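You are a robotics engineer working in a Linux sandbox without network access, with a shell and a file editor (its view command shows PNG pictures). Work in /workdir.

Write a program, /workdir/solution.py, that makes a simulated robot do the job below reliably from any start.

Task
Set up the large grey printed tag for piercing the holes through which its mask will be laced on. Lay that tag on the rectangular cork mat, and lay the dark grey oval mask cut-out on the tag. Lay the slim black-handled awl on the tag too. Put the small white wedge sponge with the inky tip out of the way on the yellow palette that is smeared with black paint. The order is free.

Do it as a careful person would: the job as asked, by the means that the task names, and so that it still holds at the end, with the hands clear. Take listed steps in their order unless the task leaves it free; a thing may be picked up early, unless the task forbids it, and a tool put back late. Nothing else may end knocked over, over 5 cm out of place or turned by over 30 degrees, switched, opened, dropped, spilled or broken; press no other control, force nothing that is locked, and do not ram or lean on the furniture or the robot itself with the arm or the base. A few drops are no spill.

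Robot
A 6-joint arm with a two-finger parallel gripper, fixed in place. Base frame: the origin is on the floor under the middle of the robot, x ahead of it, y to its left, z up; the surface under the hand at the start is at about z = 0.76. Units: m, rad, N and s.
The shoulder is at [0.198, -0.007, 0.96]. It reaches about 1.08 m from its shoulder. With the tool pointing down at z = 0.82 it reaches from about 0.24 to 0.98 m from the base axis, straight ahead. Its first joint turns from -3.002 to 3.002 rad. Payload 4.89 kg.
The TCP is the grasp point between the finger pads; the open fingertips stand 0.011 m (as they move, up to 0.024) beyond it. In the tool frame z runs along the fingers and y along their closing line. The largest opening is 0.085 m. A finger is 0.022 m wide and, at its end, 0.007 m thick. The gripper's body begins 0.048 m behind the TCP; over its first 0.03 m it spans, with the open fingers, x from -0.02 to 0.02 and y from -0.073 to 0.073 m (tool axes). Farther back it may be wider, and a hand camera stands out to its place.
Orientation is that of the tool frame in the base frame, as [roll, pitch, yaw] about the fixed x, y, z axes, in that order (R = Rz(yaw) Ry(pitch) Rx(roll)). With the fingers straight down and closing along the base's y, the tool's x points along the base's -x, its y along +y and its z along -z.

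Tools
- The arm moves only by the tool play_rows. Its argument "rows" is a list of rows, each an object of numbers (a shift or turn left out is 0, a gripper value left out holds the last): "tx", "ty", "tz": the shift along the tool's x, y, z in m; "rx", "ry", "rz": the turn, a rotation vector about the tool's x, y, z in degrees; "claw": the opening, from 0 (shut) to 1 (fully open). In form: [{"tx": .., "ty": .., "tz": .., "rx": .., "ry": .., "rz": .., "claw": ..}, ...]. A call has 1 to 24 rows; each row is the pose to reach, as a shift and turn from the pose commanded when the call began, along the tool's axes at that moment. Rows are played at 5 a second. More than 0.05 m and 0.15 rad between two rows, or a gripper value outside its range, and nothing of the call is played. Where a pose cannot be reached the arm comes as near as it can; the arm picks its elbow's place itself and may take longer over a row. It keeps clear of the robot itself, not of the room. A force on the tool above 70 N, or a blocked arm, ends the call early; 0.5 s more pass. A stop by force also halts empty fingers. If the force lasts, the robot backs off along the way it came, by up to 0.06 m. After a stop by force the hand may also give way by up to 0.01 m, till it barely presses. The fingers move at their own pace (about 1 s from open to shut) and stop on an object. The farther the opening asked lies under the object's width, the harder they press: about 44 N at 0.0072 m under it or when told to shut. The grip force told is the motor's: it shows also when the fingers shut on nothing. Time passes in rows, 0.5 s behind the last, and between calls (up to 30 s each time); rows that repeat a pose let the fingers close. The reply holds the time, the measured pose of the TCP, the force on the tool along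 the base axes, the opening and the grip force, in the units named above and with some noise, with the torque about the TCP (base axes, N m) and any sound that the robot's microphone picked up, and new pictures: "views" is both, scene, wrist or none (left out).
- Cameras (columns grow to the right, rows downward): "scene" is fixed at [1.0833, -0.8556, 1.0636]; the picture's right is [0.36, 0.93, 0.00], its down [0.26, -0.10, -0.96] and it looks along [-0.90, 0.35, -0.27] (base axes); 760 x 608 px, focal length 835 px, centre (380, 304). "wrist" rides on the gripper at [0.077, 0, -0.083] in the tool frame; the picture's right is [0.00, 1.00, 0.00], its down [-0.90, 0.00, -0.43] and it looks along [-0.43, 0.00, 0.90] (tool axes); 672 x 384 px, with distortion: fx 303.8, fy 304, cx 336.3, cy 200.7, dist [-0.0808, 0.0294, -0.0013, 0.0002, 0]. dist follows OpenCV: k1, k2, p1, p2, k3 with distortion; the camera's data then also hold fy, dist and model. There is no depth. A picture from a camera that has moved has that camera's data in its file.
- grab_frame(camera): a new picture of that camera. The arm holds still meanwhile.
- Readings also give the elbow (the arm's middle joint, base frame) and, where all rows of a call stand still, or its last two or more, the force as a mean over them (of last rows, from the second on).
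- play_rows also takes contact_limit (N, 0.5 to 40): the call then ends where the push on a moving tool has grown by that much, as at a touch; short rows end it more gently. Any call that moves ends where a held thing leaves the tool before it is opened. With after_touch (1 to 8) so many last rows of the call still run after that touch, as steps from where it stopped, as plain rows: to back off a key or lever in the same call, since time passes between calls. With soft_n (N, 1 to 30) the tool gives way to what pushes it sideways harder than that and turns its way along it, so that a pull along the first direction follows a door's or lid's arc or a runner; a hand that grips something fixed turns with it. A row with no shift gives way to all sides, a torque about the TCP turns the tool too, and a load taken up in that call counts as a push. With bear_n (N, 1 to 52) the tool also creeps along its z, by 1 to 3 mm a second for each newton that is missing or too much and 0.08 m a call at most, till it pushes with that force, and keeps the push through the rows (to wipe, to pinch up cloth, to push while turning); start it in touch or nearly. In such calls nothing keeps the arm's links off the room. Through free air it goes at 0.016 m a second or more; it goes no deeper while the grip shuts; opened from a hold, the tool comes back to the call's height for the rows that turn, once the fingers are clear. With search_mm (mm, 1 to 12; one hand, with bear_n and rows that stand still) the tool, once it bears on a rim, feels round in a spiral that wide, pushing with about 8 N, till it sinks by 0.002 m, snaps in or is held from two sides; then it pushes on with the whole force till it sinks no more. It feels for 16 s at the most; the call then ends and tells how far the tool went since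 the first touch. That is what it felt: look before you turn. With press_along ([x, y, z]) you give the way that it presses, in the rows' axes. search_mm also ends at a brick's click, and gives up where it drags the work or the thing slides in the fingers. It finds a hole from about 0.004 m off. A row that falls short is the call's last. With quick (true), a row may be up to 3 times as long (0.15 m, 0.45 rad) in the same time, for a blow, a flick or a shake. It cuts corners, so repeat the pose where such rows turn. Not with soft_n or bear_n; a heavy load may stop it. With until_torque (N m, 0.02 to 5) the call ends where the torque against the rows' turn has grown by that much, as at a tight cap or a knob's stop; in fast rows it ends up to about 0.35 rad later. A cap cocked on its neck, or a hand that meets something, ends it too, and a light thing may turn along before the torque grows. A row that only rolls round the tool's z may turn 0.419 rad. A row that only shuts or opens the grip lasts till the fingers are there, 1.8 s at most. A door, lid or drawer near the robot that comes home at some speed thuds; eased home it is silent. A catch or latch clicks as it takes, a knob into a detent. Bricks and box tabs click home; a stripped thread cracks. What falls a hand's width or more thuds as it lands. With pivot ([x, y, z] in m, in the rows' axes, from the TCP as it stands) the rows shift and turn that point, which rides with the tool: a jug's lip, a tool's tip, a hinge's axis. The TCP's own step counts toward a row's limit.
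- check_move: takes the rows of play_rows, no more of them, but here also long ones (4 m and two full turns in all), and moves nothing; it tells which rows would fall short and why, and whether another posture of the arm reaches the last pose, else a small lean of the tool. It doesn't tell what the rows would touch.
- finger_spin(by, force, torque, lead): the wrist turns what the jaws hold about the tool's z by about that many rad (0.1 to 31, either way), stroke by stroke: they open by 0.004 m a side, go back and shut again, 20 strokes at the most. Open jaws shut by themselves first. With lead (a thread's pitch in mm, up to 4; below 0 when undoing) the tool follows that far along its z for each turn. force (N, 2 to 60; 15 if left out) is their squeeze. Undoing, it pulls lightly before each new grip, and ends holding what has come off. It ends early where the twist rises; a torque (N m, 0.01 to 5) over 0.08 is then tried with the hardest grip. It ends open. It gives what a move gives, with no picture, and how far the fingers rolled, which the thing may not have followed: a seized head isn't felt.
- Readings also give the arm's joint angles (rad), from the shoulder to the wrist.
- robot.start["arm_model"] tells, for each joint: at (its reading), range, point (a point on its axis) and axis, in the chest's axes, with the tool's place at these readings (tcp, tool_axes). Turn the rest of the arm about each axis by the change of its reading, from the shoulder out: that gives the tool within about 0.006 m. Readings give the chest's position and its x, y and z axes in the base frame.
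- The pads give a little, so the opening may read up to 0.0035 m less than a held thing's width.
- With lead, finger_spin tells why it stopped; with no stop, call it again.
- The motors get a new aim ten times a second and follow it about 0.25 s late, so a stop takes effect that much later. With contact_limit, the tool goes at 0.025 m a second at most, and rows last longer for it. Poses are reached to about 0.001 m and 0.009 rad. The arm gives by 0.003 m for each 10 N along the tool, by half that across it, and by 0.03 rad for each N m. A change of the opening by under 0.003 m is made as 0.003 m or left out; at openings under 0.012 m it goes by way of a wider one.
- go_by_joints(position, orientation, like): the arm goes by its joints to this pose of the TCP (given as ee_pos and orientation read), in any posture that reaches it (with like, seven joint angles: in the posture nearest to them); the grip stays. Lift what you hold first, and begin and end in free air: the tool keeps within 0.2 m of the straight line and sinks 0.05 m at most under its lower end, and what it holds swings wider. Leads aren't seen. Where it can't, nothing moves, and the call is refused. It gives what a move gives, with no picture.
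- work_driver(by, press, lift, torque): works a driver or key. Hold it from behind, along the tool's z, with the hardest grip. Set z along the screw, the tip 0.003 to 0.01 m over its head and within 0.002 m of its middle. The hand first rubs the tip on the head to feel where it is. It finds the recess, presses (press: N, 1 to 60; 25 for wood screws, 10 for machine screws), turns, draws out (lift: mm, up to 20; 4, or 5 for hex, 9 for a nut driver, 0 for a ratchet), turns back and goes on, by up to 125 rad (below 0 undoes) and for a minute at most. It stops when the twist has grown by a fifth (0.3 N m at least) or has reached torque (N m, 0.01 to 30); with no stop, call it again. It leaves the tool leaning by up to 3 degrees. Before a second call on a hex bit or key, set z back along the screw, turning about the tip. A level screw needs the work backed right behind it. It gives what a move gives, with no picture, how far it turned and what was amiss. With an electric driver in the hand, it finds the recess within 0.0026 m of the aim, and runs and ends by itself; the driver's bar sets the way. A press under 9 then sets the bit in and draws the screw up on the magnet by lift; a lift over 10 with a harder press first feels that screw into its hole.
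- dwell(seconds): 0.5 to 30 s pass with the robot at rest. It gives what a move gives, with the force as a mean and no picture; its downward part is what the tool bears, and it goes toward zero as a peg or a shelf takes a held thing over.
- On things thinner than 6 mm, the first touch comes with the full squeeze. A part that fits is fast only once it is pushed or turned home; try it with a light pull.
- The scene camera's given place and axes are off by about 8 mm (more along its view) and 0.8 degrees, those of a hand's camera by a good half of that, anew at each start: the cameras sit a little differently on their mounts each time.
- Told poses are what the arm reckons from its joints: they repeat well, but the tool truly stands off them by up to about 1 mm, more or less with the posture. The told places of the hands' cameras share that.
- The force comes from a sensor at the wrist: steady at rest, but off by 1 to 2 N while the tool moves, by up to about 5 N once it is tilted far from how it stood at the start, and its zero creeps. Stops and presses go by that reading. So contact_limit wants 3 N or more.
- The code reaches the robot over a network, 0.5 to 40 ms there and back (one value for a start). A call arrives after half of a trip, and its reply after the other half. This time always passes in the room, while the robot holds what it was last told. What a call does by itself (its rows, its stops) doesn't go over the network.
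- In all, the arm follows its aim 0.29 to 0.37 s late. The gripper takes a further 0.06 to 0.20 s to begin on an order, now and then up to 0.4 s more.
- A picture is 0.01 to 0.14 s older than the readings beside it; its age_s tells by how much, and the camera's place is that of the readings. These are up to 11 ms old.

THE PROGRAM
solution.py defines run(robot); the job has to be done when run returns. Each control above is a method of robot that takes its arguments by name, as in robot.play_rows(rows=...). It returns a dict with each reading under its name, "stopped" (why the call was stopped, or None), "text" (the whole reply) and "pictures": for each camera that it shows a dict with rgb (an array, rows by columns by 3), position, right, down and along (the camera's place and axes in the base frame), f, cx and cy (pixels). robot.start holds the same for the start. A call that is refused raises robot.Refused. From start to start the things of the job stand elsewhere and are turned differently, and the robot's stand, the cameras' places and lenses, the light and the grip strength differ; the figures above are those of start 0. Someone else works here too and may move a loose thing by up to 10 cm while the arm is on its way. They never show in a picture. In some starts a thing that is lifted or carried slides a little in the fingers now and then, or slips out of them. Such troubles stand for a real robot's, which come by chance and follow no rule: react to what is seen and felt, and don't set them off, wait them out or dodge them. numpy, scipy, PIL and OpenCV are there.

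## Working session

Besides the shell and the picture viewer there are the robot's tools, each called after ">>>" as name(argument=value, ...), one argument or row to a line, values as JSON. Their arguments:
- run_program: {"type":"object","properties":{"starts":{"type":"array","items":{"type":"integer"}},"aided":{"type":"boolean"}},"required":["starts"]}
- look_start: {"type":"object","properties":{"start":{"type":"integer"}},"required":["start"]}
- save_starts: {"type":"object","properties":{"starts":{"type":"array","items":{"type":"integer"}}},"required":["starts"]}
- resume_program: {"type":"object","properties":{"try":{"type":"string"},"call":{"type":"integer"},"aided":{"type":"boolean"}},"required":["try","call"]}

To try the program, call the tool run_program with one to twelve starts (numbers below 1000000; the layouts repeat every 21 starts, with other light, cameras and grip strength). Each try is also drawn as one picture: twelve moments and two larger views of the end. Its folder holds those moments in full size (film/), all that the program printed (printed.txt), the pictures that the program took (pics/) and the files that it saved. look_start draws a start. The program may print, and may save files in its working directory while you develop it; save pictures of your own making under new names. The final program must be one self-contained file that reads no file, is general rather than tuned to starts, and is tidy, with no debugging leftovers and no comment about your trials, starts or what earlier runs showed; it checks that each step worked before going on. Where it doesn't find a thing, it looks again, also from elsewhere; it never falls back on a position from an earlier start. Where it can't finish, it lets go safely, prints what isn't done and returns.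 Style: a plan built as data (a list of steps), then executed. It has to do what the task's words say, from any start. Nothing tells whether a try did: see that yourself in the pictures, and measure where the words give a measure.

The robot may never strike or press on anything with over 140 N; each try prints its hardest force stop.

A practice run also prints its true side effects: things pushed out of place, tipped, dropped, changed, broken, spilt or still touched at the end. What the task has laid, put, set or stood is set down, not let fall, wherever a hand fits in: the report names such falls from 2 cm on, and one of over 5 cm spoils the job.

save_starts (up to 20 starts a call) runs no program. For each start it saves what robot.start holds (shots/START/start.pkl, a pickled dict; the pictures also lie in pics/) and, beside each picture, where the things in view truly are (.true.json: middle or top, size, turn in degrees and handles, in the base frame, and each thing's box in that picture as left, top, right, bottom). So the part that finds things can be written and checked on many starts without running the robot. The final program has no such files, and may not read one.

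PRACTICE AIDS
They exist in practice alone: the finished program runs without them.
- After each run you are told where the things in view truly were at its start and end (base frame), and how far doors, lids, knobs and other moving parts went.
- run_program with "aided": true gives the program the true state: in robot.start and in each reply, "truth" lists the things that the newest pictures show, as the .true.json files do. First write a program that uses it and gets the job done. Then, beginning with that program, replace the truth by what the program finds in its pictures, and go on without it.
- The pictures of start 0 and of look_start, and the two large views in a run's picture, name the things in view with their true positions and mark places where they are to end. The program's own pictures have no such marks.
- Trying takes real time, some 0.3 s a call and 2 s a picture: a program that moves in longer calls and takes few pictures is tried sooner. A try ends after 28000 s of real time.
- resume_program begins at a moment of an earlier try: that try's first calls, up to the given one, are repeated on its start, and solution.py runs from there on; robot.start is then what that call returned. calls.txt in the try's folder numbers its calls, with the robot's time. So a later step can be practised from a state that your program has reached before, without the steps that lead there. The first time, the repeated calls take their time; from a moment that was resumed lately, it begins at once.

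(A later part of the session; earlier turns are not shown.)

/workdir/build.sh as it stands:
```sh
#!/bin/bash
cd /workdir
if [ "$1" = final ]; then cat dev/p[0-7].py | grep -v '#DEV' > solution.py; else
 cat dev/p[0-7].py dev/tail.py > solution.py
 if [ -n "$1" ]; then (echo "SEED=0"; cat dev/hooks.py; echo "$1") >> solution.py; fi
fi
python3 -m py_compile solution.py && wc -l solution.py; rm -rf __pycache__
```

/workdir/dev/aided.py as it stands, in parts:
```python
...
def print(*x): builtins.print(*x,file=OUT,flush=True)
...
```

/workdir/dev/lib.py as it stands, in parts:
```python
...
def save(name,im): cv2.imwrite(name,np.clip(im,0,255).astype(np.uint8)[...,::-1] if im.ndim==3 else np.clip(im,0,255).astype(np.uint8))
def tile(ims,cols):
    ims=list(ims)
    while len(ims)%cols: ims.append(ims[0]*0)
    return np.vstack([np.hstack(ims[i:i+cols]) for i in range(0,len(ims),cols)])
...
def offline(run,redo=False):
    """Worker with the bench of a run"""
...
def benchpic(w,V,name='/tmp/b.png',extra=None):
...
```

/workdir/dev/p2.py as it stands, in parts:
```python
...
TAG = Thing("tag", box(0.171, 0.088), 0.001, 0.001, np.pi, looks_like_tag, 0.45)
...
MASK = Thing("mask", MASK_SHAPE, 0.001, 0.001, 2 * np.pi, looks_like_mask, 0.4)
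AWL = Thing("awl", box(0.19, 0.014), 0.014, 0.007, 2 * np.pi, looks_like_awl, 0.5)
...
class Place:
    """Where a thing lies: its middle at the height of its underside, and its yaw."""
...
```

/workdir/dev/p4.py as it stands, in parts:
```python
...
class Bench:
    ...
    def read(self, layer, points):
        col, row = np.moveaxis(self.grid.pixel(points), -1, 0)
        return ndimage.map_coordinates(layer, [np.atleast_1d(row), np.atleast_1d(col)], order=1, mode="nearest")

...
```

```bash
cd /workdir; cat dev/p4.py dev/p5.py
```

```text
# ------------------------------------------------------------------- bench

class Bench:
    """The table's top and edge, what stands on it, and where the job's things were last seen."""

    def __init__(self, views, centre):
        self.table = centre[2]
        self.grid = Grid(centre, 0.54, 0.002)
        self.places = {}
        maps = cues(views, self.grid)
        white = np.percentile(maps["light"][maps["seen"] > 0], 90)
        dark = cv2.morphologyEx((blur(maps["light"], 1) < white - 1.0).astype(np.uint8), cv2.MORPH_OPEN, disc(15))
        patches = ndimage.label(dark)[0]
        floor = patches == 1 + np.bincount(patches.ravel())[1:].argmax()
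        self.insets = (ndimage.distance_transform_edt(~floor) - ndimage.distance_transform_edt(floor)) * self.grid.pitch
        self.heights = relief(views, self.grid) * (self.insets > 0.012)
        light, paint = maps["light"], cv2.dilate(shrink(maps["dark"] > 0.5, 5).astype(np.uint8), disc(17))
        self.contours = blur(np.abs(blur(light, 0.6) - blur(light, 1.6)), 0.8) > 0.0125
        self.strewn = self.contours & (self.insets > 0.015) & (paint == 0)
        self.gather()

    def gather(self):
        """The tops of what stands on the table as points, and a map of what lies flat on it: not specks or paint."""
        tops = cv2.dilate(self.heights, np.ones((2, 2)))[::2, ::2]
        rows, cols = np.nonzero(tops > 0.013)
        self.clutter = self.grid.world(2 * cols - 0.5, 2 * rows - 0.5) + UP * tops[rows, cols, None]
        patches = ndimage.label(cv2.dilate(self.strewn.astype(np.uint8), disc(1)), np.ones((3, 3)))[0]
        large = self.strewn & (np.bincount(patches.ravel())[patches] > 450)
        self.litter = cv2.dilate(cv2.morphologyEx(large.astype(np.float32), cv2.MORPH_CLOSE, disc(20)), disc(3))

    def read(self, layer, points):
        col, row = np.moveaxis(self.grid.pixel(points), -1, 0)
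        return ndimage.map_coordinates(layer, [np.atleast_1d(row), np.atleast_1d(col)], order=1, mode="nearest")

    def inset(self, points):
        """How far points lie inside the table's edge; negative beyond it."""
        return self.read(self.insets, points)

    def take_out(self, place):
        """Remove a thing of the job from the maps; what holds it up stays under its middle."""
        covered = self.grid.stencil(place.outline, margin=0.014)
        self.heights[covered & (self.heights < place.top - self.table + 0.015)] = 0
        self.strewn[covered] = False
        if self.is_raised(place):
            middle = np.rint(self.grid.pixel(place.at)).astype(int)
            cv2.circle(self.heights, tuple(map(int, middle)), 7, place.at[2] - self.table, -1)
        self.gather()

    def is_raised(self, place):
        return place.at[2] > self.table + 0.02

    def supports(self, thing):
        """The places of the things that this one may lie on."""
        under = {TAG: [MAT], MASK: [TAG, MAT], AWL: [TAG, MAT], SPONGE: [PALETTE, TAG, MAT]}.get(thing, [])
        return [self.places[other] for other in under if other in self.places]

    def level(self, thing, point):
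        """The height of what a thing lies on at that point."""
        return max([self.table] + [place.top for place in self.supports(thing) if place.depth(point)[0] > 0])

    def taken(self, points, *ignored):
        """Which of the points on the table are covered by something."""
        covered = (self.read(self.litter, points) > 0.5) | (self.read(self.heights, points) > 0.007)
        for thing, place in self.places.items():
            if thing not in ignored:
                covered |= place.depth(points) > -0.004
        return covered

    def hazards(self, place):
        """What it costs to slide a card from this place over each pixel: litter a little, what stands up much."""
        others = [other.outline for thing, other in self.places.items()
                  if thing in (MAT, PALETTE, TAG) and thing is not place.thing]
        bumps = (self.heights > 0.007) | self.grid.stencil(*others)
        return (0.01 * self.litter + 0.05 * bumps) * ~self.grid.stencil(place.outline, margin=0.002)

    def brinks(self, place):
        """Places where a card overhangs the edge yet stays put: straight along its axes, or anywhere with a twist.

        Yields the effort of getting there, the place, and the margin that the fingers are to keep from the table.
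        """
        keep = min(0.018, 0.13 * place.thing.length)
        lengths = np.arange(0.005, 0.5, 0.005)
        for direction in place.yaw + np.arange(4) * np.pi / 2:
            insets = self.inset(place.at + np.outer(lengths, heading(direction)))
            for length, inset in zip(lengths[:(insets < keep).argmax()], insets):
                if inset < keep + 0.018:
                    yield 5 * length, place.moved(heading(direction) * length), 0.012 if inset > keep + 0.005 else 0.006
        points = self.grid.points(np.abs(self.insets - keep - 0.003) < self.grid.pitch / 2)
        points = points[np.unique(np.rint(points / 0.03), axis=0, return_index=True)[1]]
        for point, twist in itertools.product(points, np.radians(np.arange(-80, 81, 20))):
            if gap(point, place.at) < 0.5:
                brink = Place(place.thing, at_height(point, place.at[2]), place.yaw + twist)
                yield 1 + 5 * gap(point, place.at) + abs(twist), brink, 0.006

    def obstacles(self, *ignored):
        loose = [place.filled() + UP * thing.thickness for thing, place in self.places.items()
                 if thing not in ignored and place.top > self.table + 0.012]
        return np.vstack([self.clutter] + loose)

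    def over_table(self, balls):
        """The least room between the balls and the table."""
        return float(np.min(np.hypot(np.maximum(balls[:, 2] - self.table, 0),
                                     np.maximum(-self.inset(balls[:, :3]), 0)) - balls[:, 3]))

    def raised_spots(self):
        """Middles of level patches above the table."""
        for height in np.arange(0.012, 0.1, 0.003):
            patches, count = ndimage.label(np.abs(self.heights - height) < 0.002)
            for index in np.nonzero(np.bincount(patches.ravel())[1:] > 60)[0] + 1:
                row, col = ndimage.center_of_mass(patches == index)
                yield self.grid.world(col, row) + UP * height

    def search(self, thing, views):
        """The best fit of a thing anywhere on the table."""
        regions = [(self.grid.centre, 0.46)]
        regions += [(at_height(under.at, under.top), under.thing.radius) for under in self.supports(thing)]
        if thing is MASK:
            regions += [(spot - UP * lower, 0.03) for spot in self.raised_spots() for lower in (0, 0.002)]
        fits = [find(thing, views, centre, reach) for centre, reach in regions]
        return max(fits, key=lambda place: place.score)


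def room(balls, tops):
    """The least room between balls and upright pins with these tops; 5 cm at the most."""
    low, high = (balls[:, :3] - balls[:, 3:] - 0.05).min(0), (balls[:, :3] + balls[:, 3:] + 0.05).max(0)
    tops = tops[np.all(tops > low, 1) & np.all(tops[:, :2] < high[:2], 1)]
    if not len(tops):
        return 0.05
    offsets = balls[:, None, :3] - tops
    offsets[..., 2] = np.maximum(offsets[..., 2], 0)
    return float(min(0.05, (np.linalg.norm(offsets, axis=2).min(1) - balls[:, 3]).min()))


def balls_at(pose, load=None):
    """The hand's balls, and those of what it holds, in the base frame."""
    balls = hand_balls(pose.opening) if load is None else np.vstack([hand_balls(pose.opening), load])
    return np.column_stack([pose.world(balls[:, :3]), balls[:, 3]])

# ------------------------------------------------------------------- grips

def placed(pose, place):
    """A pose given in a thing's own axes, for the thing at that place."""
    spin = turn(UP * place.yaw)
    return Pose(place.at + spin @ pose.at, spin @ pose.axes, pose.opening)


def leaning(yaw, roll, tilt):
    return downward(yaw) @ turn(np.radians([roll, tilt, 0]))


def standing(point, axes, openings, floor):
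    """The pose whose axis runs through the point and whose fingertips come down to the floor at these openings."""
    lowest = min((axes @ [x, y * (opening / 2 + 0.007), finger_reach(opening)])[2]
                 for x in (-0.011, 0.011) for y in (-1, 1) for opening in openings)
    return Pose(point + axes[:, 2] * (floor - lowest - point[2]) / axes[2, 2], axes, openings[0])


@dataclass
class Pinch:
    """A grip from above across a thick thing; poses are in the thing's own axes."""
    thing: Thing
    pose: Pose
    shut: float
    release: float
    cost: float

    @property
    def carrying(self):
        return self.pose.opened(self.shut)

    def load(self):
        """The thing as balls in the tool frame, a quarter longer in case it slides in the fingers."""
        radius = self.thing.thickness / 2
        scale = [1.25 - radius / self.thing.length, 1 - radius / self.thing.width, 1]
        middle = Place(self.thing, UP * radius, 0).filled() * scale
        return np.column_stack([(middle - self.pose.at) @ self.pose.axes, np.full(len(middle), radius)])

    def taking(self):
        return [self.pose.moved(UP * 0.07), self.pose.moved(UP * 0.03), self.pose]

    def laying(self):
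        return [self.pose.opened(self.release).moved(UP * rise) for rise in (0.06, 0.03, 0)]


def wedge_overlap(pose):
    """How far, on average, the higher fingertip reaches down the side of the sponge, which tapers from its inky end."""
    tips = [[x, side * pose.opening / 2, finger_reach(pose.opening)] for side in (-1, 1) for x in (-0.009, 0, 0.009)]
    along, _, height = pose.world(np.array(tips)).T
    top = np.interp(along / SPONGE.length, [-0.5, 0.5], [0.003, SPONGE.thickness])
    return np.maximum(top - height, 0).reshape(2, 3).mean(1).min()


def pinches(thing):
    """The grips on the awl or the sponge, upright and leaning.  A sponge that is squeezed hard clings to a pad."""
    along, wide, shut, release = {AWL: (0.0, 0.03, 0.0, 0.022), SPONGE: (0.006, 0.042, 0.0195, 0.038)}[thing]
    for yaw, roll, tilt in itertools.product((0, np.pi), (0, 4, -4, 8, -8, 12, -12), (0, 12, -12, 18, -18, 24, -24)):
        pose = standing(np.array([along, 0, 0.007]), leaning(yaw, roll, tilt), (wide, shut or thing.width), 0.0015)
        shallow = max(0.007 - wedge_overlap(pose.opened(shut)), 0) if thing is SPONGE else 0
        if shallow < 0.003:
            yield Pinch(thing, pose, shut, release, 0.0003 * abs(roll) + 0.0002 * abs(tilt) + 3 * shallow)


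class Bite:
    """A grip by the faces of a card, at a rim that overhangs; poses are in the card's own axes."""
    SCOOP_PITCH, LAY_PITCH, LEAVE_PITCH = np.radians([35, 42, 62])
    WIDE, DEPTH = 0.028, 0.017
    shut = 0.0

    def __init__(self, thing, yaw, aside, side):
        self.thing, self.yaw, self.aside, self.side = thing, yaw, aside, side
        self.ahead, self.left = heading(yaw), heading(yaw + np.pi / 2)
        rim = trace(thing.outline)[0]
        along, across = rim @ self.ahead[:2], rim @ self.left[:2]
        near = along[np.abs(across - aside) < 0.011].min()
        self.rim, self.span = self.ahead * near + self.left * aside, along.max() - near
        self.cost = 0.05 * abs(aside) + 0.01 * abs(np.sin(2 * yaw))

    def under(self, point, pitch, opening, depth):
        """The pose with this point on the lower pad, depth behind its tip."""
        axes = slanted(self.yaw, pitch, self.side)
        normal = self.ahead * np.sin(pitch) + UP * np.cos(pitch)
        return Pose(point + axes[:, 2] * (depth - finger_reach(opening)) + normal * opening / 2, axes, opening)

    def tipped(self, angle, span=None):
        """Where the rim is when the card is tipped up about a line span ahead of it."""
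        return self.rim + (span or self.span) * (self.ahead * (1 - np.cos(angle)) + UP * np.sin(angle))

    @property
    def carrying(self):
        return self.under(self.tipped(self.LAY_PITCH), self.LAY_PITCH, 0, self.DEPTH - 0.001)

    def load(self):
        points = Place(self.thing, -self.rim, 0).filled(0.012)
        ahead = points @ self.ahead + finger_reach(0) - self.DEPTH
        return np.column_stack([self.side * points @ self.left, 0 * ahead, ahead, np.full(len(ahead), 0.002)])

    def taking(self):
        pose = self.under(self.rim, self.SCOOP_PITCH, self.WIDE, self.DEPTH)
        beside = pose.moved(-self.ahead * 0.027)
        return [beside.moved(UP * 0.08), beside, pose]

    def shutting(self, on_post):
        """Shut and tip the card up.  On a narrow post it is tipped as the fingers close, so that the post stays."""
        pitch = self.SCOOP_PITCH
        if on_post:
            stages = [(4, 0.024), (8, 0.02), (12, 0.016), (16, 0.012), (28, 0), (35, 0)]
            return [self.under(self.tipped(np.radians(angle), 0.68 * self.span), pitch, opening, self.DEPTH)
                    for angle, opening in stages]
        angles = np.linspace(min(self.WIDE / 2 / self.span, pitch), pitch, 4)[1:]
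        return [self.taking()[-1].opened(0)] * 3 + [self.under(self.tipped(a), pitch, 0, self.DEPTH) for a in angles]

    def letting_down(self):
        """With the far edge down and the fingers open: lower the rim, then slip the finger out from under it."""
        pitch, depth = self.LAY_PITCH, self.DEPTH - 0.001
        lowest = np.arcsin(min((depth * np.sin(pitch) + 0.007 * np.cos(pitch) + 0.002) / self.span, 0.6))
        way = [self.under(self.tipped(angle), pitch, self.WIDE, depth)
               for angle in np.linspace(max(pitch - self.WIDE / 2 / self.span, lowest), lowest, 8)]
        tip = self.tipped(lowest) + way[0].axes[:, 2] * depth
        way += [self.under(tip, angle, self.WIDE, 0) for angle in np.linspace(pitch, self.LEAVE_PITCH, 7)]
        return way + [way[-1].moved(-self.ahead * 0.025)]

    def laying(self):
        way = self.letting_down()
        return [self.carrying.moved(UP * 0.03), way[0], way[7], way[-1], way[-1].moved(UP * 0.06)]

    def aimed(self, goal):
        """Where to aim: a card creeps ahead as it is let down, and turns if it is held off its middle."""
        creep = heading(goal.yaw + self.yaw) * 0.04 * self.span
        return Place(self.thing, goal.at - creep, goal.yaw + 2.3 * self.aside)


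def bites(thing):
    """A card is taken square to its sides; the oval mask also aslant."""
    for yaw, side in itertools.product(np.radians(np.arange(0, 360, 45 if thing is MASK else 90)), (-1, 1)):
        breadth = np.ptp(thing.outline @ heading(yaw + np.pi / 2)[:2])
        outmost = breadth / 2 - min(0.02, breadth / 6)
        for aside in (0, outmost, -outmost, 0.75 * outmost, -0.75 * outmost):
            yield Bite(thing, yaw, aside, side)


def slide(place, end, bow):
    """A card's places on its way to the end, bowed to one side; in stretches of 13 cm at the most."""
    line, twist = end.at - place.at, end.yaw - place.yaw
    count = int(max(np.linalg.norm(line) + abs(bow), 0.13 * abs(twist)) / 0.13) + 1
    aside = heading(bearing(line) + np.pi / 2) * bow
    way = [Place(place.thing, place.at + line * part + aside * np.sin(np.pi * part), place.yaw + twist * part)
           for part in np.linspace(0, 1, 3 * count + 1)]
    return [way[first:first + 4] for first in range(0, 3 * count, 3)]


# ------------------------------------------------------------------- goals

def on_paint(worker):
    """Places for the sponge on the palette's paint, clear of what else lies there; each with its cost."""
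    palette = worker.bench.places[PALETTE]
    grid = Grid(palette.at + UP * PALETTE.rise, PALETTE.radius, 0.002)
    maps = cues([worker.seen_in[PALETTE]], grid)
    points = grid.points(maps["black"] > 0.5)
    paint = points[palette.depth(points) > 0.004]
    middle = at_height(paint.mean(0) if len(paint) > 50 else palette.at, palette.top)
    for shift, yaw in itertools.product((0, 0.008, -0.008, 0.016, -0.016), np.radians(np.arange(0, 360, 20))):
        yield (0.15 * abs(shift) + 0.008 * abs(np.sin(yaw)),
               Place(SPONGE, middle + heading(palette.yaw) * shift, palette.yaw + yaw))


def square_on_mat(worker):
    """Places for the tag on the mat's middle, with their sides in line."""
    mat = worker.bench.places[MAT]
    for along, yaw in itertools.product((0, 0.008, -0.008), (0, np.pi)):
        yield 0.6 * abs(along), Place(TAG, at_height(mat.world([along, 0]), mat.top), mat.yaw + yaw)


def on_far_half(worker):
    """Places for the mask that leave the near strip of the tag to the awl."""
    tag = worker.bench.places[TAG]
    away = heading(tag.yaw + np.pi / 2)
    away *= np.sign(away @ (tag.at - worker.arm.chain.base))
    for along, yaw in itertools.product((0, 0.025, -0.025), np.radians(np.arange(0, 360, 15))):
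        breadth = np.abs(MASK.outline @ [np.sin(yaw), np.cos(yaw)]).max()
        shift = heading(tag.yaw) * along + away * max(TAG.width / 2 - breadth - 0.005, 0)
        yield 0.05 * abs(along) + 0.5 * breadth, Place(MASK, at_height(tag.at + shift, tag.top), tag.yaw + yaw)


def beside_mask(worker):
    """Places for the awl along the tag, between the mask and the tag's rim."""
    tag, mask = worker.bench.places[TAG], worker.bench.places.get(MASK)
    for aside, yaw in itertools.product(np.arange(-0.032, 0.033, 0.002), (0, np.pi)):
        spare = TAG.width / 2 - abs(aside)
        if mask is not None and tag.depth(mask.at)[0] > -0.03:
            across = tag.own(mask.outline)[:, 1]
            spare = min(spare, max(aside - across.max(), across.min() - aside) - 0.003)
        yield 0.02 - spare, Place(AWL, at_height(tag.world([0, aside]), tag.top), tag.yaw + yaw)


def out_of_the_way(bench, place, keep_clear):
    """Bare places on the table near a thing that has to make way."""
    steps = np.arange(-0.24, 0.241, 0.03)
    others = [other.filled() for thing, other in bench.places.items() if thing is not place.thing]
    others = np.vstack([keep_clear] + others)
    for x, y, yaw in itertools.product(steps, steps, np.radians([0, 35, -35, 70, -70])):
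        spot = Place(place.thing, at_height(place.at + [x, y, 0], bench.table), place.yaw + yaw)
        points = spot.filled(0.012)
        if bench.inset(points).min() > 0.025 and bench.read(bench.heights, points).max() < 0.005:
            if room(np.column_stack([points, np.zeros(len(points))]), others + UP) > 0.035:
                yield 0.04 * np.hypot(x, y) + 0.002 * abs(yaw) + 0.04 * bench.read(bench.litter, points).mean(), spot
```

```bash
cd /workdir; ls runs/051_start175/ runs/051_start175/pics | head -80; sed -n 118,136p runs/051_start175/calls.txt; cat dev/tail.py dev/lib.py dev/hooks.py
```

```text
runs/051_start175/:
calls.txt
film
film.png
log.pkl
out.txt
pics
printed.txt
solution.py

runs/051_start175/pics:
000_scene.json
000_scene.png
000_wrist.json
000_wrist.png
005_wrist.json
005_wrist.png
007_wrist.json
007_wrist.png
009_wrist.json
009_wrist.png
012_wrist.json
012_wrist.png
014_wrist.json
014_wrist.png
016_wrist.json
016_wrist.png
019_wrist.json
019_wrist.png
021_wrist.json
021_wrist.png
024_wrist.json
024_wrist.png
026_wrist.json
026_wrist.png
029_wrist.json
029_wrist.png
031_wrist.json
031_wrist.png
034_wrist.json
034_wrist.png
036_wrist.json
036_wrist.png
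038_wrist.json
038_wrist.png
041_wrist.json
041_wrist.png
043_wrist.json
043_wrist.png
046_wrist.json
046_wrist.png
055_wrist.json
055_wrist.png
058_wrist.json
058_wrist.png
061_wrist.json
061_wrist.png
064_wrist.json
064_wrist.png
069_wrist.json
069_wrist.png
079_wrist.json
079_wrist.png
081_wrist.json
081_wrist.png
084_wrist.json
084_wrist.png
094_wrist.json
094_wrist.png
097_wrist.json
097_wrist.png
100_wrist.json
100_wrist.png
105_wrist.json
105_wrist.png
114_wrist.json
114_wrist.png
117_wrist.json
117_wrist.png
127_wrist.json
118 323.6 s play_rows
119 329.7 s play_rows
120 334.3 s play_rows
121 334.4 s grab_frame
122 347.4 s play_rows
123 347.4 s grab_frame
124 350.1 s play_rows
125 350.2 s grab_frame
126 360.3 s play_rows
127 364.9 s play_rows
128 364.9 s grab_frame
129 366.2 s play_rows
130 369.2 s play_rows
131 371.3 s play_rows
132 372.9 s play_rows
133 374.9 s play_rows
134 381.0 s play_rows
135 385.9 s play_rows
136 385.9 s grab_frame

# ---- dev logging
import pickle, traceback
EXCL=None
OUT=open('out.txt','w'); LOG=[]; TRUTH={}; NOW={}
NAMES=dict(tag='printed tag',mat='cork piercing mat',mask='mask cut-out',awl='awl',sponge='wedge sponge',palette='paint palette')
def dev(*x): print(*x,file=OUT,flush=True)
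def devshot(w,view): LOG[-1].update(pos=w.arm.pose.at,rot=w.arm.pose.axes,opening=w.arm.pose.opening,mount=w.mount.copy(),tag='survey' if w.bench is None else 'look'); w.bench and dev('  pic',len(LOG)-1)
def devplace(label,p):
    t=TRUTH.get(NAMES[p.thing.name]); e=''
    if t: e='err %.0fmm'%(1000*gap(p.at,t.get('centre',t.get('top'))))
    dev('  %s %s %.2f'%(label,p.thing.name,p.score),np.round(p.at,4),'%.0f'%np.degrees(wrap(p.yaw)),e)
class Spy:
    def __init__(s,r): s.r=r; s.start=r.start; s.Refused=r.Refused; s.n=0
    def __getattr__(s,k):
        def call(**kw):
            rep=getattr(s.r,k)(**kw); s.n+=1
            if rep.get('stopped') and 'changed by' not in rep['stopped']: dev('  STOP call',s.n,rep['stopped'][:200])
            if 'out of reach' in rep.get('text','') or 'short' in rep.get('text',''): dev('  SHORT call',s.n,rep['joint angles'],rep['text'][:400].replace('\n',' | '))
            if k=='grab_frame': LOG.append(dict(pic=rep['pictures'][kw['camera']],truth=rep.get('truth'),call=s.n))
            for t in rep.get('truth') or []:
                n=t['name']
                if n=='blank tag' or 'top' in t and n!='cork piercing mat' or 'centre' in t and n=='cork piercing mat': continue
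                c=np.array(t.get('centre',t.get('top')))
                if k=='grab_frame' or 'play' in k:
                    o=NOW.get(n)
                    if o is None: NOW[n]=c
                    elif np.linalg.norm(o-c)>0.004 and k=='grab_frame': dev('     [moved call %d] %s'%(s.n,n),o,'->',c,t.get('yaw'),t.get('tilt')); NOW[n]=c
                TRUTH[n]=t
            return rep
        return call
DROP={}; SHOVE=False
#HOOKS
_run=run
def run(robot):
    try: _run(Spy(robot))
    except Exception: dev(traceback.format_exc()); print('CRASH',traceback.format_exc()[-300:])
    for l in LOG: l['pic']=dict(l['pic'],rgb=cv2.imencode('.jpg',np.ascontiguousarray(l['pic']['rgb']),[cv2.IMWRITE_JPEG_QUALITY,99,cv2.IMWRITE_JPEG_SAMPLING_FACTOR,cv2.IMWRITE_JPEG_SAMPLING_FACTOR_444])[1])
    pickle.dump(LOG,open('log.pkl','wb'))
import pickle, glob, time, sys, os
for f in sorted(glob.glob('/workdir/dev/p[0-9].py')):
    if os.path.basename(f)<=os.environ.get('UPTO','p9.py'): exec(compile(open(f).read(),f,'exec'))
RUNS=sorted(glob.glob('/workdir/runs/011_*'))+['/workdir/runs/010_start20']
def load(run, cal=True):
    L=pickle.load(open(run+'/log.pkl','rb')); mount=np.zeros(6); T={}
    for l in L:
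        l['view']=View(l['pic'],mount,l['opening'])
        l['T']={t['name']:t for t in (l.get('truth') or []) if not (t['name'] in ('printed tag','paint palette') and 'top' in t)}
        if l['tag']=='survey': T.update(l['T'])
    z=0.76
    if cal:
        if not os.path.exists(run+'/cal.pkl'):
            pickle.dump(calibrate([l['view'] for l in L if l['tag']=='survey'], np.array([0.38,-0.58,0.76])),open(run+'/cal.pkl','wb'))
        mount[:]=pickle.load(open(run+'/cal.pkl','rb'))
    return L,T,z
def save(name,im): cv2.imwrite(name,np.clip(im,0,255).astype(np.uint8)[...,::-1] if im.ndim==3 else np.clip(im,0,255).astype(np.uint8))
def tile(ims,cols):
    ims=list(ims)
    while len(ims)%cols: ims.append(ims[0]*0)
    return np.vstack([np.hstack(ims[i:i+cols]) for i in range(0,len(ims),cols)])
NAMES=dict(tag='printed tag',mat='cork piercing mat',mask='mask cut-out',awl='awl',sponge='wedge sponge',palette='paint palette')
def tpose(T,k):
    t=T.get(NAMES[k])
    if t is None: return None
    c=np.array(t.get('centre',t.get('top')),float)
    if k=='sponge':
        K=np.array(t['corners']); y=bearing(K[0]-K[3]+K[1]-K[2])
    else: y=np.radians(t['yaw']+(90 if k in('tag','mask') else 0))
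    return c,y
def patch(v,c,y,hx,hy,res):
    u,w=np.meshgrid(np.arange(-hx,hx,res),np.arange(hy,-hy,-res))
    r,s=v.sample(c+u[...,None]*heading(y)+w[...,None]*heading(y+np.pi/2)); r[~s]*=0.5
    r[len(r)//2,::8]=(0,255,0); r[::8,r.shape[1]//2]=(0,255,0)
    return r
EXCL=None
TH=dict(tag=TAG,mat=MAT,mask=MASK,awl=AWL,sponge=SPONGE,palette=PALETTE)
def tplace(T,k):
    p=tpose(T,k)
    if p is None: return None
    c,y=p; t=T[NAMES[k]]
    z=t['foot_top_z'][0] if 'foot_top_z' in t else (0.76 if k=='mat' else t['top_z']-0.019)
    return Place(TH[k],at_height(c,z),y+(np.radians(-45) if k=='palette' else 0))
def both(k,V,centre,reach,t):
    global EXCL
    EXCL=None; p=find(TH[k],V,at_height(centre,t.at[2]),reach); EXCL=t.at; q=find(TH[k],V,at_height(centre,t.at[2]),reach); EXCL=None
    return p,q
def crop(V,p,half=0.06,pitch=0.0006):
    g=Grid(p.at+UP*p.thing.rise,half,pitch)
    st=np.array([np.where(s[...,None],a,np.nan) for a,s in [v.level(g) for v in V]])
    import warnings; warnings.simplefilter('ignore')
    rgb=np.nan_to_num(np.nanmedian(st,0)).astype(np.uint8).copy()
    cv2.polylines(rgb,[np.rint(g.pixel(p.outline)).astype(np.int32)],True,(0,255,0)); cv2.putText(rgb,'%.2f'%p.score,(2,14),0,0.5,(0,255,255),1)
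    return rgb
RUNS2=sorted(glob.glob('/workdir/runs/014_*'))
def dev(*a): print(*a)
def devplace(label,p): print(' ',label,p.thing.name,'%.2f'%p.score,np.round(p.at,4),'%.0f'%np.degrees(wrap(p.yaw)))
def devshot(*a): pass
class FakeRobot:
    def __init__(s,n): s.start=pickle.load(open(f'/workdir/shots/{n%21}/start.pkl','rb'))
def offline(run,redo=False):
    """Worker with the bench of a run"""
    run=glob.glob('/workdir/runs/'+run+'*')[0]
    L=readlog(run); w=Worker(FakeRobot(int(run.split('start')[1])))
    w.mount[:]=L[-1]['mount']
    for l in L: l['view']=View(l['pic'],w.mount,l['opening'])
    V=[l['view'] for l in L if l['tag']=='survey']
    w.centre[2]=float(open(run+'/out.txt').readline().split()[1])
    f=run+'/bench.pkl'
    if redo or not os.path.exists(f):
        w.bench=Bench(V,w.centre)
        for thing in (MAT, PALETTE, TAG, MASK, AWL, SPONGE):
            place = w.bench.search(thing, V); devplace('survey',place)
            if place.score >= thing.least_score: w.bench.take_out(place); w.bench.places[thing] = place
        b=w.bench; d=dict(b.__dict__); d['places']={t.name:(p.at,p.yaw,p.score) for t,p in b.places.items()}; d['grid']=b.grid.__dict__
        pickle.dump(d,open(f,'wb'))
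    d=pickle.load(open(f,'rb')); b=w.bench=Bench.__new__(Bench); b.__dict__.update(d); b.grid=Grid(**d['grid'])
    b.places={TH[k]:Place(TH[k],*v) for k,v in d['places'].items()}
    return w,L,V
def benchpic(w,V,name='/tmp/b.png',extra=None):
    b=w.bench; g=Grid(b.grid.centre,b.grid.half,0.001)
    st=np.array([np.where(s[...,None],a,np.nan) for a,s in [v.level(g) for v in V]],np.float16)
    import warnings; warnings.simplefilter('ignore')
    rgb=np.nan_to_num(np.nanmedian(st,0)).astype(np.uint8).copy()
    for p in b.clutter:
        c=cv2.applyColorMap(np.uint8([[min((p[2]-b.table)/0.15,1)*255]]),cv2.COLORMAP_JET)[0,0][::-1]
        cv2.circle(rgb,tuple(np.rint(g.pixel(p)).astype(int).tolist()),1,c.tolist(),-1)
    for p in b.places.values(): cv2.polylines(rgb,[np.rint(g.pixel(p.outline)).astype(np.int32)],True,(0,255,0))
    if extra is not None:
        for p in extra: cv2.circle(rgb,tuple(np.rint(g.pixel(p)).astype(int).tolist()),1,(255,0,255),-1)
    save(name,rgb)
def scatter(title,*sets,size=420,equal=True):
    P=np.vstack([s for s,_ in sets]); lo,hi=P.min(0),P.max(0); sp=(hi-lo)*1.05
    if equal: sp[:]=sp.max()
    im=np.full((size,size,3),255,np.uint8)
    for S,col in sets:
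        for p in S: u=(p-lo)/sp*(size-20)+10; cv2.circle(im,(int(u[0]),size-int(u[1])),1+(col[0]>0),col,-1)
    cv2.putText(im,'%s x%.2f..%.2f y%.2f..%.2f'%(title,lo[0],lo[0]+sp[0],lo[1],lo[1]+sp[1]),(4,14),0,0.45,(0,0,0),1)
    return im

def readlog(run):
    L=pickle.load(open(run+'/log.pkl','rb'))
    for l in L:
        if l['pic']['rgb'].ndim<3: l['pic']['rgb']=cv2.imdecode(l['pic']['rgb'],1)
    return L

RNG=None
def rng(w):
    global RNG
    if RNG is None: RNG=np.random.default_rng(int(abs(w.robot.start['pictures']['scene']['position'][0])*1e7)+SEED)
    return RNG
_travel=Scout.travel
def travel(self,goal):
    if self.grip and self.grip.thing.name in DROP:
        lo,hi=DROP.pop(self.grip.thing.name); f=rng(self).uniform(lo,hi); dev('TEST drop at %.2f'%f)
        arm=self.arm; mv=arm.move
        def part(*way,**k):
            mv(*way[:max(1,int(len(way)*f))],**k); o=arm.aim
            arm.play([o.opened(0.05)]*4)
            if not isinstance(self.grip,Pinch):
                arm.play([arm.aim.moved(-arm.aim.axes[:,2]*0.05)],quick=True,stride=0.1)
            arm.play([arm.aim.opened(0)]*3)
            raise Trouble('test: the held thing left the tool')
        arm.move=part
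        try: _travel(self,goal)
        finally: del arm.move
    _travel(self,goal)
Scout.travel=travel
_explore=Scout.explore
def explore(self):
    _explore(self)
    if SHOVE:
        p=self.bench.places[TAG]; r=rng(self)
        while 1:
            sh=heading(r.uniform(0,6.28))*r.uniform(0.05,0.11); a=r.uniform(-1,1)*SHOVE
            q=Place(TAG,p.at+sh,p.yaw+a)
            if not self.bench.taken(q.filled(),TAG).any(): break
        dev('TEST shove',np.round(sh,3),round(np.degrees(a)))
        first=standing(p.at,downward(p.yaw+np.pi/2),[0.04],p.at[2])
        if not self.arm.chain.reaches(first): first=standing(p.at,downward(p.yaw-np.pi/2),[0.04],p.at[2])
        self.travel(first.moved(UP*0.06)); self.touch_down(first); o=self.arm.aim.moved(-UP*0.004)
        e=Pose(o.at+sh,turn(UP*a)@o.axes,o.opening)
        for _ in range(4):
            if not self.arm.play([e],stride=0.005,swing=0.04): break
        self.arm.play([self.arm.aim.moved(UP*0.01)]); self.arm.move(self.arm.aim.moved(UP*0.07))
Scout.explore=explore

RESUME=None
_init=Scout.__init__
def init(self,robot):
    if RESUME is None: return _init(self,robot)
    now=robot.start; robot.start=pickle.load(open('/workdir/shots/%d/start.pkl'%(RESUME%21),'rb')); _init(self,robot)
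    self.arm.reading=now; self.arm.aim=self.arm.pose
Scout.__init__=init

def only_look():
    global _run
    def _run(robot):
        w=Worker(robot); w.prepare()
        t=TRUTH[NAMES['mask']]; c=np.array(t['centre']); dev('truth',t)
        p=Place(MASK,c,0); v=w.look(p,[]); w.look(p,[v])

TOPPLE=0
_take=Worker.take
def take(self,place,grip):
    global TOPPLE
    _take(self,place,grip)
    if place.thing is SPONGE and TOPPLE:
        TOPPLE-=1; arm=self.arm; r=rng(self)
        o=arm.aim.moved(np.array([0.09,0.09,0.035])); arm.move(o)
        for yaw in r.permutation(np.arange(0,360,20)):
            s=r.choice([-1,1]); ax=turn(UP*np.radians(yaw))@turn(heading(place.yaw)*s*np.radians(62))@o.axes
            at=np.array([o.at[0]+r.uniform(-.02,.08),o.at[1]+r.uniform(-.02,.06),self.bench.table+0.045]); p=Pose(at,ax,o.opening)
            if self.choose([(0,[p,p.opened(0.045),p.moved(UP*0.06)],True)],SPONGE,least=0.005) and self.bench.over_table(balls_at(p.opened(0.045)))>0.003 and abs(wrap(np.radians(yaw)))<1.8: break
        dev('TEST topple',yaw,s); arm.move(o.moved(UP*0.05),p.moved(UP*0.06),p); arm.set_opening(0.045); arm.move(arm.aim.moved(-ax[:,2]*0.04)); arm.set_opening(0.0195)
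        raise Trouble('test: toppled')
Worker.take=take
```

```bash
cd /workdir; cat > /tmp/dbg.py <<'E'
exec(open('/workdir/dev/lib.py').read())
w,L,V=offline('051_start175')
b=w.bench
print({t.name:(np.round(p.at,3),round(np.degrees(p.yaw))) for t,p in b.places.items()})
b.places[TAG]=Place(TAG,np.array([0.6663,-0.6161,0.7683]),np.radians(47))
b.places[MASK]=Place(MASK,np.array([0.425,-0.7085,0.7603]),np.radians(-43))
b.places[AWL]=Place(AWL,np.array([0.3,-0.45,0.7603]),np.radians(-43))
benchpic(w,V)
for i in (37,38,39,40,41):
    save('/tmp/l%d.png'%i,L[i]['view'].rgb)
save('/tmp/t.png',tile([L[i]['view'].rgb for i in (37,38,40,41)],2))
E
python3 /tmp/dbg.py
```

```text
  survey mat 0.93 [ 0.6655 -0.6155  0.7603] 45
  survey palette 0.63 [ 0.3035 -0.7595  0.7603] -2
  survey tag 0.87 [ 0.4199 -0.5175  0.7603] 133
  survey mask 0.88 [ 0.4251 -0.6648  0.8033] -45
  survey awl 0.86 [ 0.1947 -0.4535  0.7603] -121
  survey sponge 0.55 [ 0.2215 -0.5871  0.7603] -14
{'mat': (array([ 0.666, -0.615,  0.76 ]), 45), 'palette': (array([ 0.304, -0.759,  0.76 ]), -2), 'tag': (array([ 0.42 , -0.517,  0.76 ]), 133), 'mask': (array([ 0.425, -0.665,  0.803]), 315), 'awl': (array([ 0.195, -0.453,  0.76 ]), 239), 'sponge': (array([ 0.222, -0.587,  0.76 ]), 346)}
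```

View /tmp/b.png

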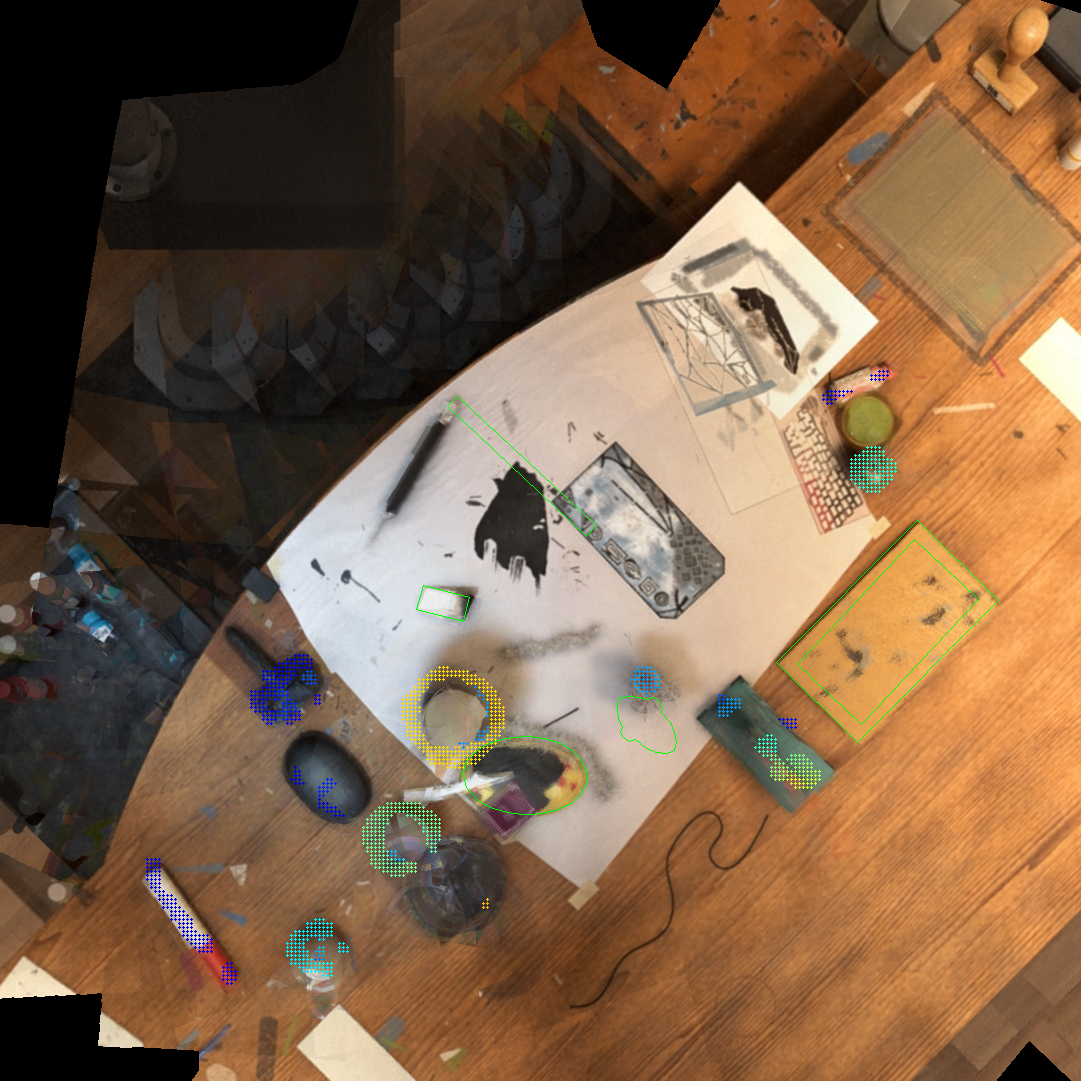

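View /tmp/t.png

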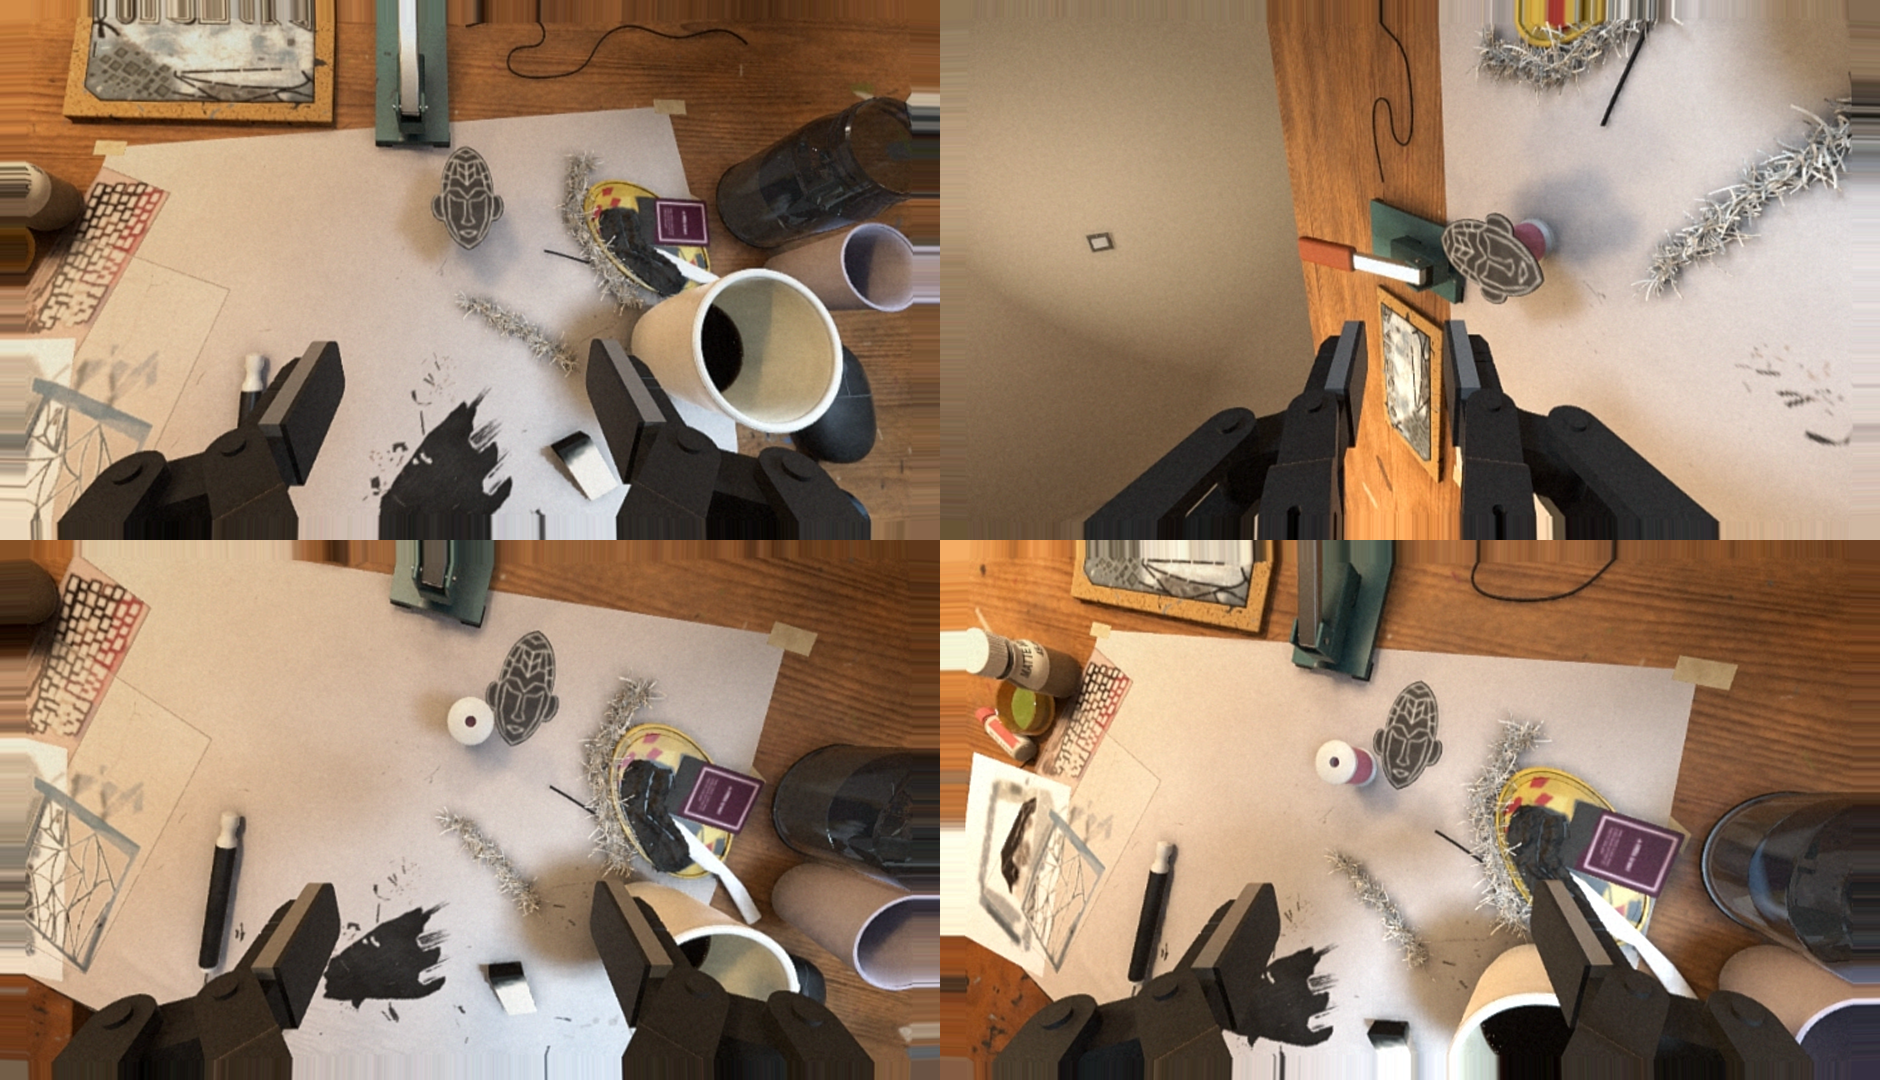

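```bash
cd /workdir; cat > solution.py <<'E'
def run(robot):
    for cam in ("wrist", "scene"):
        r = robot.grab_frame(camera=cam)
        print(cam, r["ee_pos"], r["opening"], [(t["name"], t.get("centre"), t.get("yaw"), t.get("tilt")) for t in r["truth"] if "mask" in t["name"] or "spool" in t["name"]])
E
```

```text
(no output)
```

>>> resume_program(
  try="051_start175",
  call=129,
  aided=true,
)

```text
start 175: the program crashed; ended at 366 s after 1 calls; force stops 0; side effects: none; picture: runs/052_start175/film.png
truly, at the start (base frame, m): printed tag middle [0.42, -0.517, 0.761], turned -137.0 degrees; cork piercing mat top [0.665, -0.615, 0.768], turned -135.0 degrees; mask cut-out middle [0.424, -0.665, 0.804], turned -135.0 degrees; awl middle [0.189, -0.462, 0.767], turned -121.0 degrees; wedge sponge middle [0.23, -0.588, 0.767]; paint palette middle [0.3, -0.761, 0.765], turned -135.0 degrees; marker pen middle [-0.03, -0.903, 0.769], turned 35.0 degrees; rubber roller middle [0.073, -0.679, 0.777], turned to -0.0 degrees (shut 0.0, open 360.0); ink roller middle [0.041, -0.647, 0.77], turned -135.0 degrees; computer mouse middle [0.106, -0.76, 0.773], turned -135.0 degrees; marker pen cap middle [-0.001, -0.943, 0.769], turned 35.0 degrees; cup of creamer middle [0.099, -0.933, 0.788], turned -135.0 degrees; plastic cup middle [0.183, -0.821, 0.797], turned -135.0 degrees; coffee mug middle [0.223, -0.712, 0.81], turned -127.0 degrees; paint rag middle [-0.187, -1.05, 0.761], its own corners [[-0.197, -0.939, 0.761], [-0.292, -1.078, 0.764], [-0.177, -1.162, 0.764], [-0.078, -1.026, 0.761]], 100% lying open; plastic spatula middle [0.238, -0.765, 0.764], turned -135.0 degrees
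truly, at the end (base frame, m): printed tag middle [0.666, -0.616, 0.769], turned -44.0 degrees; cork piercing mat top [0.665, -0.616, 0.768], turned -135.0 degrees; mask cut-out middle [0.424, -0.665, 0.804], turned -135.0 degrees; awl middle [0.399, -0.418, 0.767], turned 133.0 degrees; wedge sponge middle [0.23, -0.588, 0.767]; paint palette middle [0.3, -0.761, 0.765], turned -135.0 degrees; thread spool middle [0.424, -0.665, 0.782], turned -135.0 degrees; short eyelash yarn middle [0.327, -0.628, 0.761]; cord offcut middle [0.339, -0.701, 0.761]; long eyelash yarn middle [0.338, -0.733, 0.761]; punch pin middle [0.514, -0.698, 0.787], slid to -0.0 (shut 0.0, open 0.006); coffee mug middle [0.223, -0.712, 0.81], turned -127.0 degrees; lever punch middle [0.543, -0.727, 0.782], turned -135.0 degrees; punch lever middle [0.55, -0.733, 0.826], turned to -0.0 degrees (shut 0.0, open 24.0); plastic card middle [0.292, -0.788, 0.767], turned -135.0 degrees; plastic spatula middle [0.238, -0.765, 0.764], turned -135.0 degrees
truly, parts that move: rubber roller turns from 0 (shut) to 360 (open) degrees: -0 at the start, -0 to -0 on the way, -0 at the end; punch lever turns from 0 (shut) to 24 (open) degrees: -0 at the start, -0 to -0 on the way, -0 at the end; punch pin slides from 0 (shut) to 6 (open) mm: -0 at the start, -0 to -0 on the way, -0 at the end
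Traceback (most recent call last):
  File "solution.py", line 4, in run
    print(cam, r["ee_pos"], r["opening"], [(t["name"], t.get("centre"), t.get("yaw"), t.get("tilt")) for t in r["truth"] if "mask" in t["name"] or "spool" in t["name"]])
               ~^^^^^^^^^^
KeyError: 'ee_pos'
```

>>> resume_program(
  try="051_start175",
  call=130,
  aided=true,
)

```text
start 175: the program crashed; ended at 369 s after 1 calls; force stops 0; side effects: none; picture: runs/053_start175/film.png
truly, at the start (base frame, m): printed tag middle [0.42, -0.517, 0.761], turned -137.0 degrees; cork piercing mat top [0.665, -0.615, 0.768], turned -135.0 degrees; mask cut-out middle [0.424, -0.665, 0.804], turned -135.0 degrees; awl middle [0.189, -0.462, 0.767], turned -121.0 degrees; wedge sponge middle [0.23, -0.588, 0.767]; paint palette middle [0.3, -0.761, 0.765], turned -135.0 degrees; marker pen middle [-0.03, -0.903, 0.769], turned 35.0 degrees; rubber roller middle [0.073, -0.679, 0.777], turned to -0.0 degrees (shut 0.0, open 360.0); ink roller middle [0.041, -0.647, 0.77], turned -135.0 degrees; computer mouse middle [0.106, -0.76, 0.773], turned -135.0 degrees; marker pen cap middle [-0.001, -0.943, 0.769], turned 35.0 degrees; cup of creamer middle [0.099, -0.933, 0.788], turned -135.0 degrees; plastic cup middle [0.183, -0.821, 0.797], turned -135.0 degrees; coffee mug middle [0.223, -0.712, 0.81], turned -127.0 degrees; paint rag middle [-0.187, -1.05, 0.761], its own corners [[-0.197, -0.939, 0.761], [-0.292, -1.078, 0.764], [-0.177, -1.162, 0.764], [-0.078, -1.026, 0.761]], 100% lying open; plastic spatula middle [0.238, -0.765, 0.764], turned -135.0 degrees
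truly, at the end (base frame, m): printed tag middle [0.666, -0.616, 0.769], turned -44.0 degrees; cork piercing mat top [0.665, -0.616, 0.768], turned -135.0 degrees; mask cut-out middle [0.426, -0.666, 0.804], turned -135.0 degrees; awl middle [0.399, -0.418, 0.767], turned 133.0 degrees; wedge sponge middle [0.23, -0.588, 0.767]; paint palette middle [0.3, -0.761, 0.765], turned -135.0 degrees; thread spool middle [0.424, -0.665, 0.782], turned -135.0 degrees; short eyelash yarn middle [0.327, -0.628, 0.761]; cord offcut middle [0.339, -0.701, 0.761]; long eyelash yarn middle [0.338, -0.733, 0.761]; punch pin middle [0.514, -0.698, 0.787], slid to -0.0 (shut 0.0, open 0.006); lever punch middle [0.543, -0.727, 0.782], turned -135.0 degrees; punch lever middle [0.55, -0.733, 0.826], turned to -0.0 degrees (shut 0.0, open 24.0); coffee mug middle [0.223, -0.712, 0.81], turned -127.0 degrees; plastic card middle [0.292, -0.788, 0.767], turned -135.0 degrees; plastic spatula middle [0.238, -0.765, 0.764], turned -135.0 degrees
truly, parts that move: rubber roller turns from 0 (shut) to 360 (open) degrees: -0 at the start, -0 to -0 on the way, -0 at the end; punch pin slides from 0 (shut) to 6 (open) mm: -0 at the start, -0 to -0 on the way, -0 at the end; punch lever turns from 0 (shut) to 24 (open) degrees: -0 at the start, -0 to -0 on the way, -0 at the end
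Traceback (most recent call last):
  File "solution.py", line 4, in run
    print(cam, r["ee_pos"], r["opening"], [(t["name"], t.get("centre"), t.get("yaw"), t.get("tilt")) for t in r["truth"] if "mask" in t["name"] or "spool" in t["name"]])
               ~^^^^^^^^^^
KeyError: 'ee_pos'
```

```bash
cd /workdir; ./build.sh
```

```text
1729 solution.py
```

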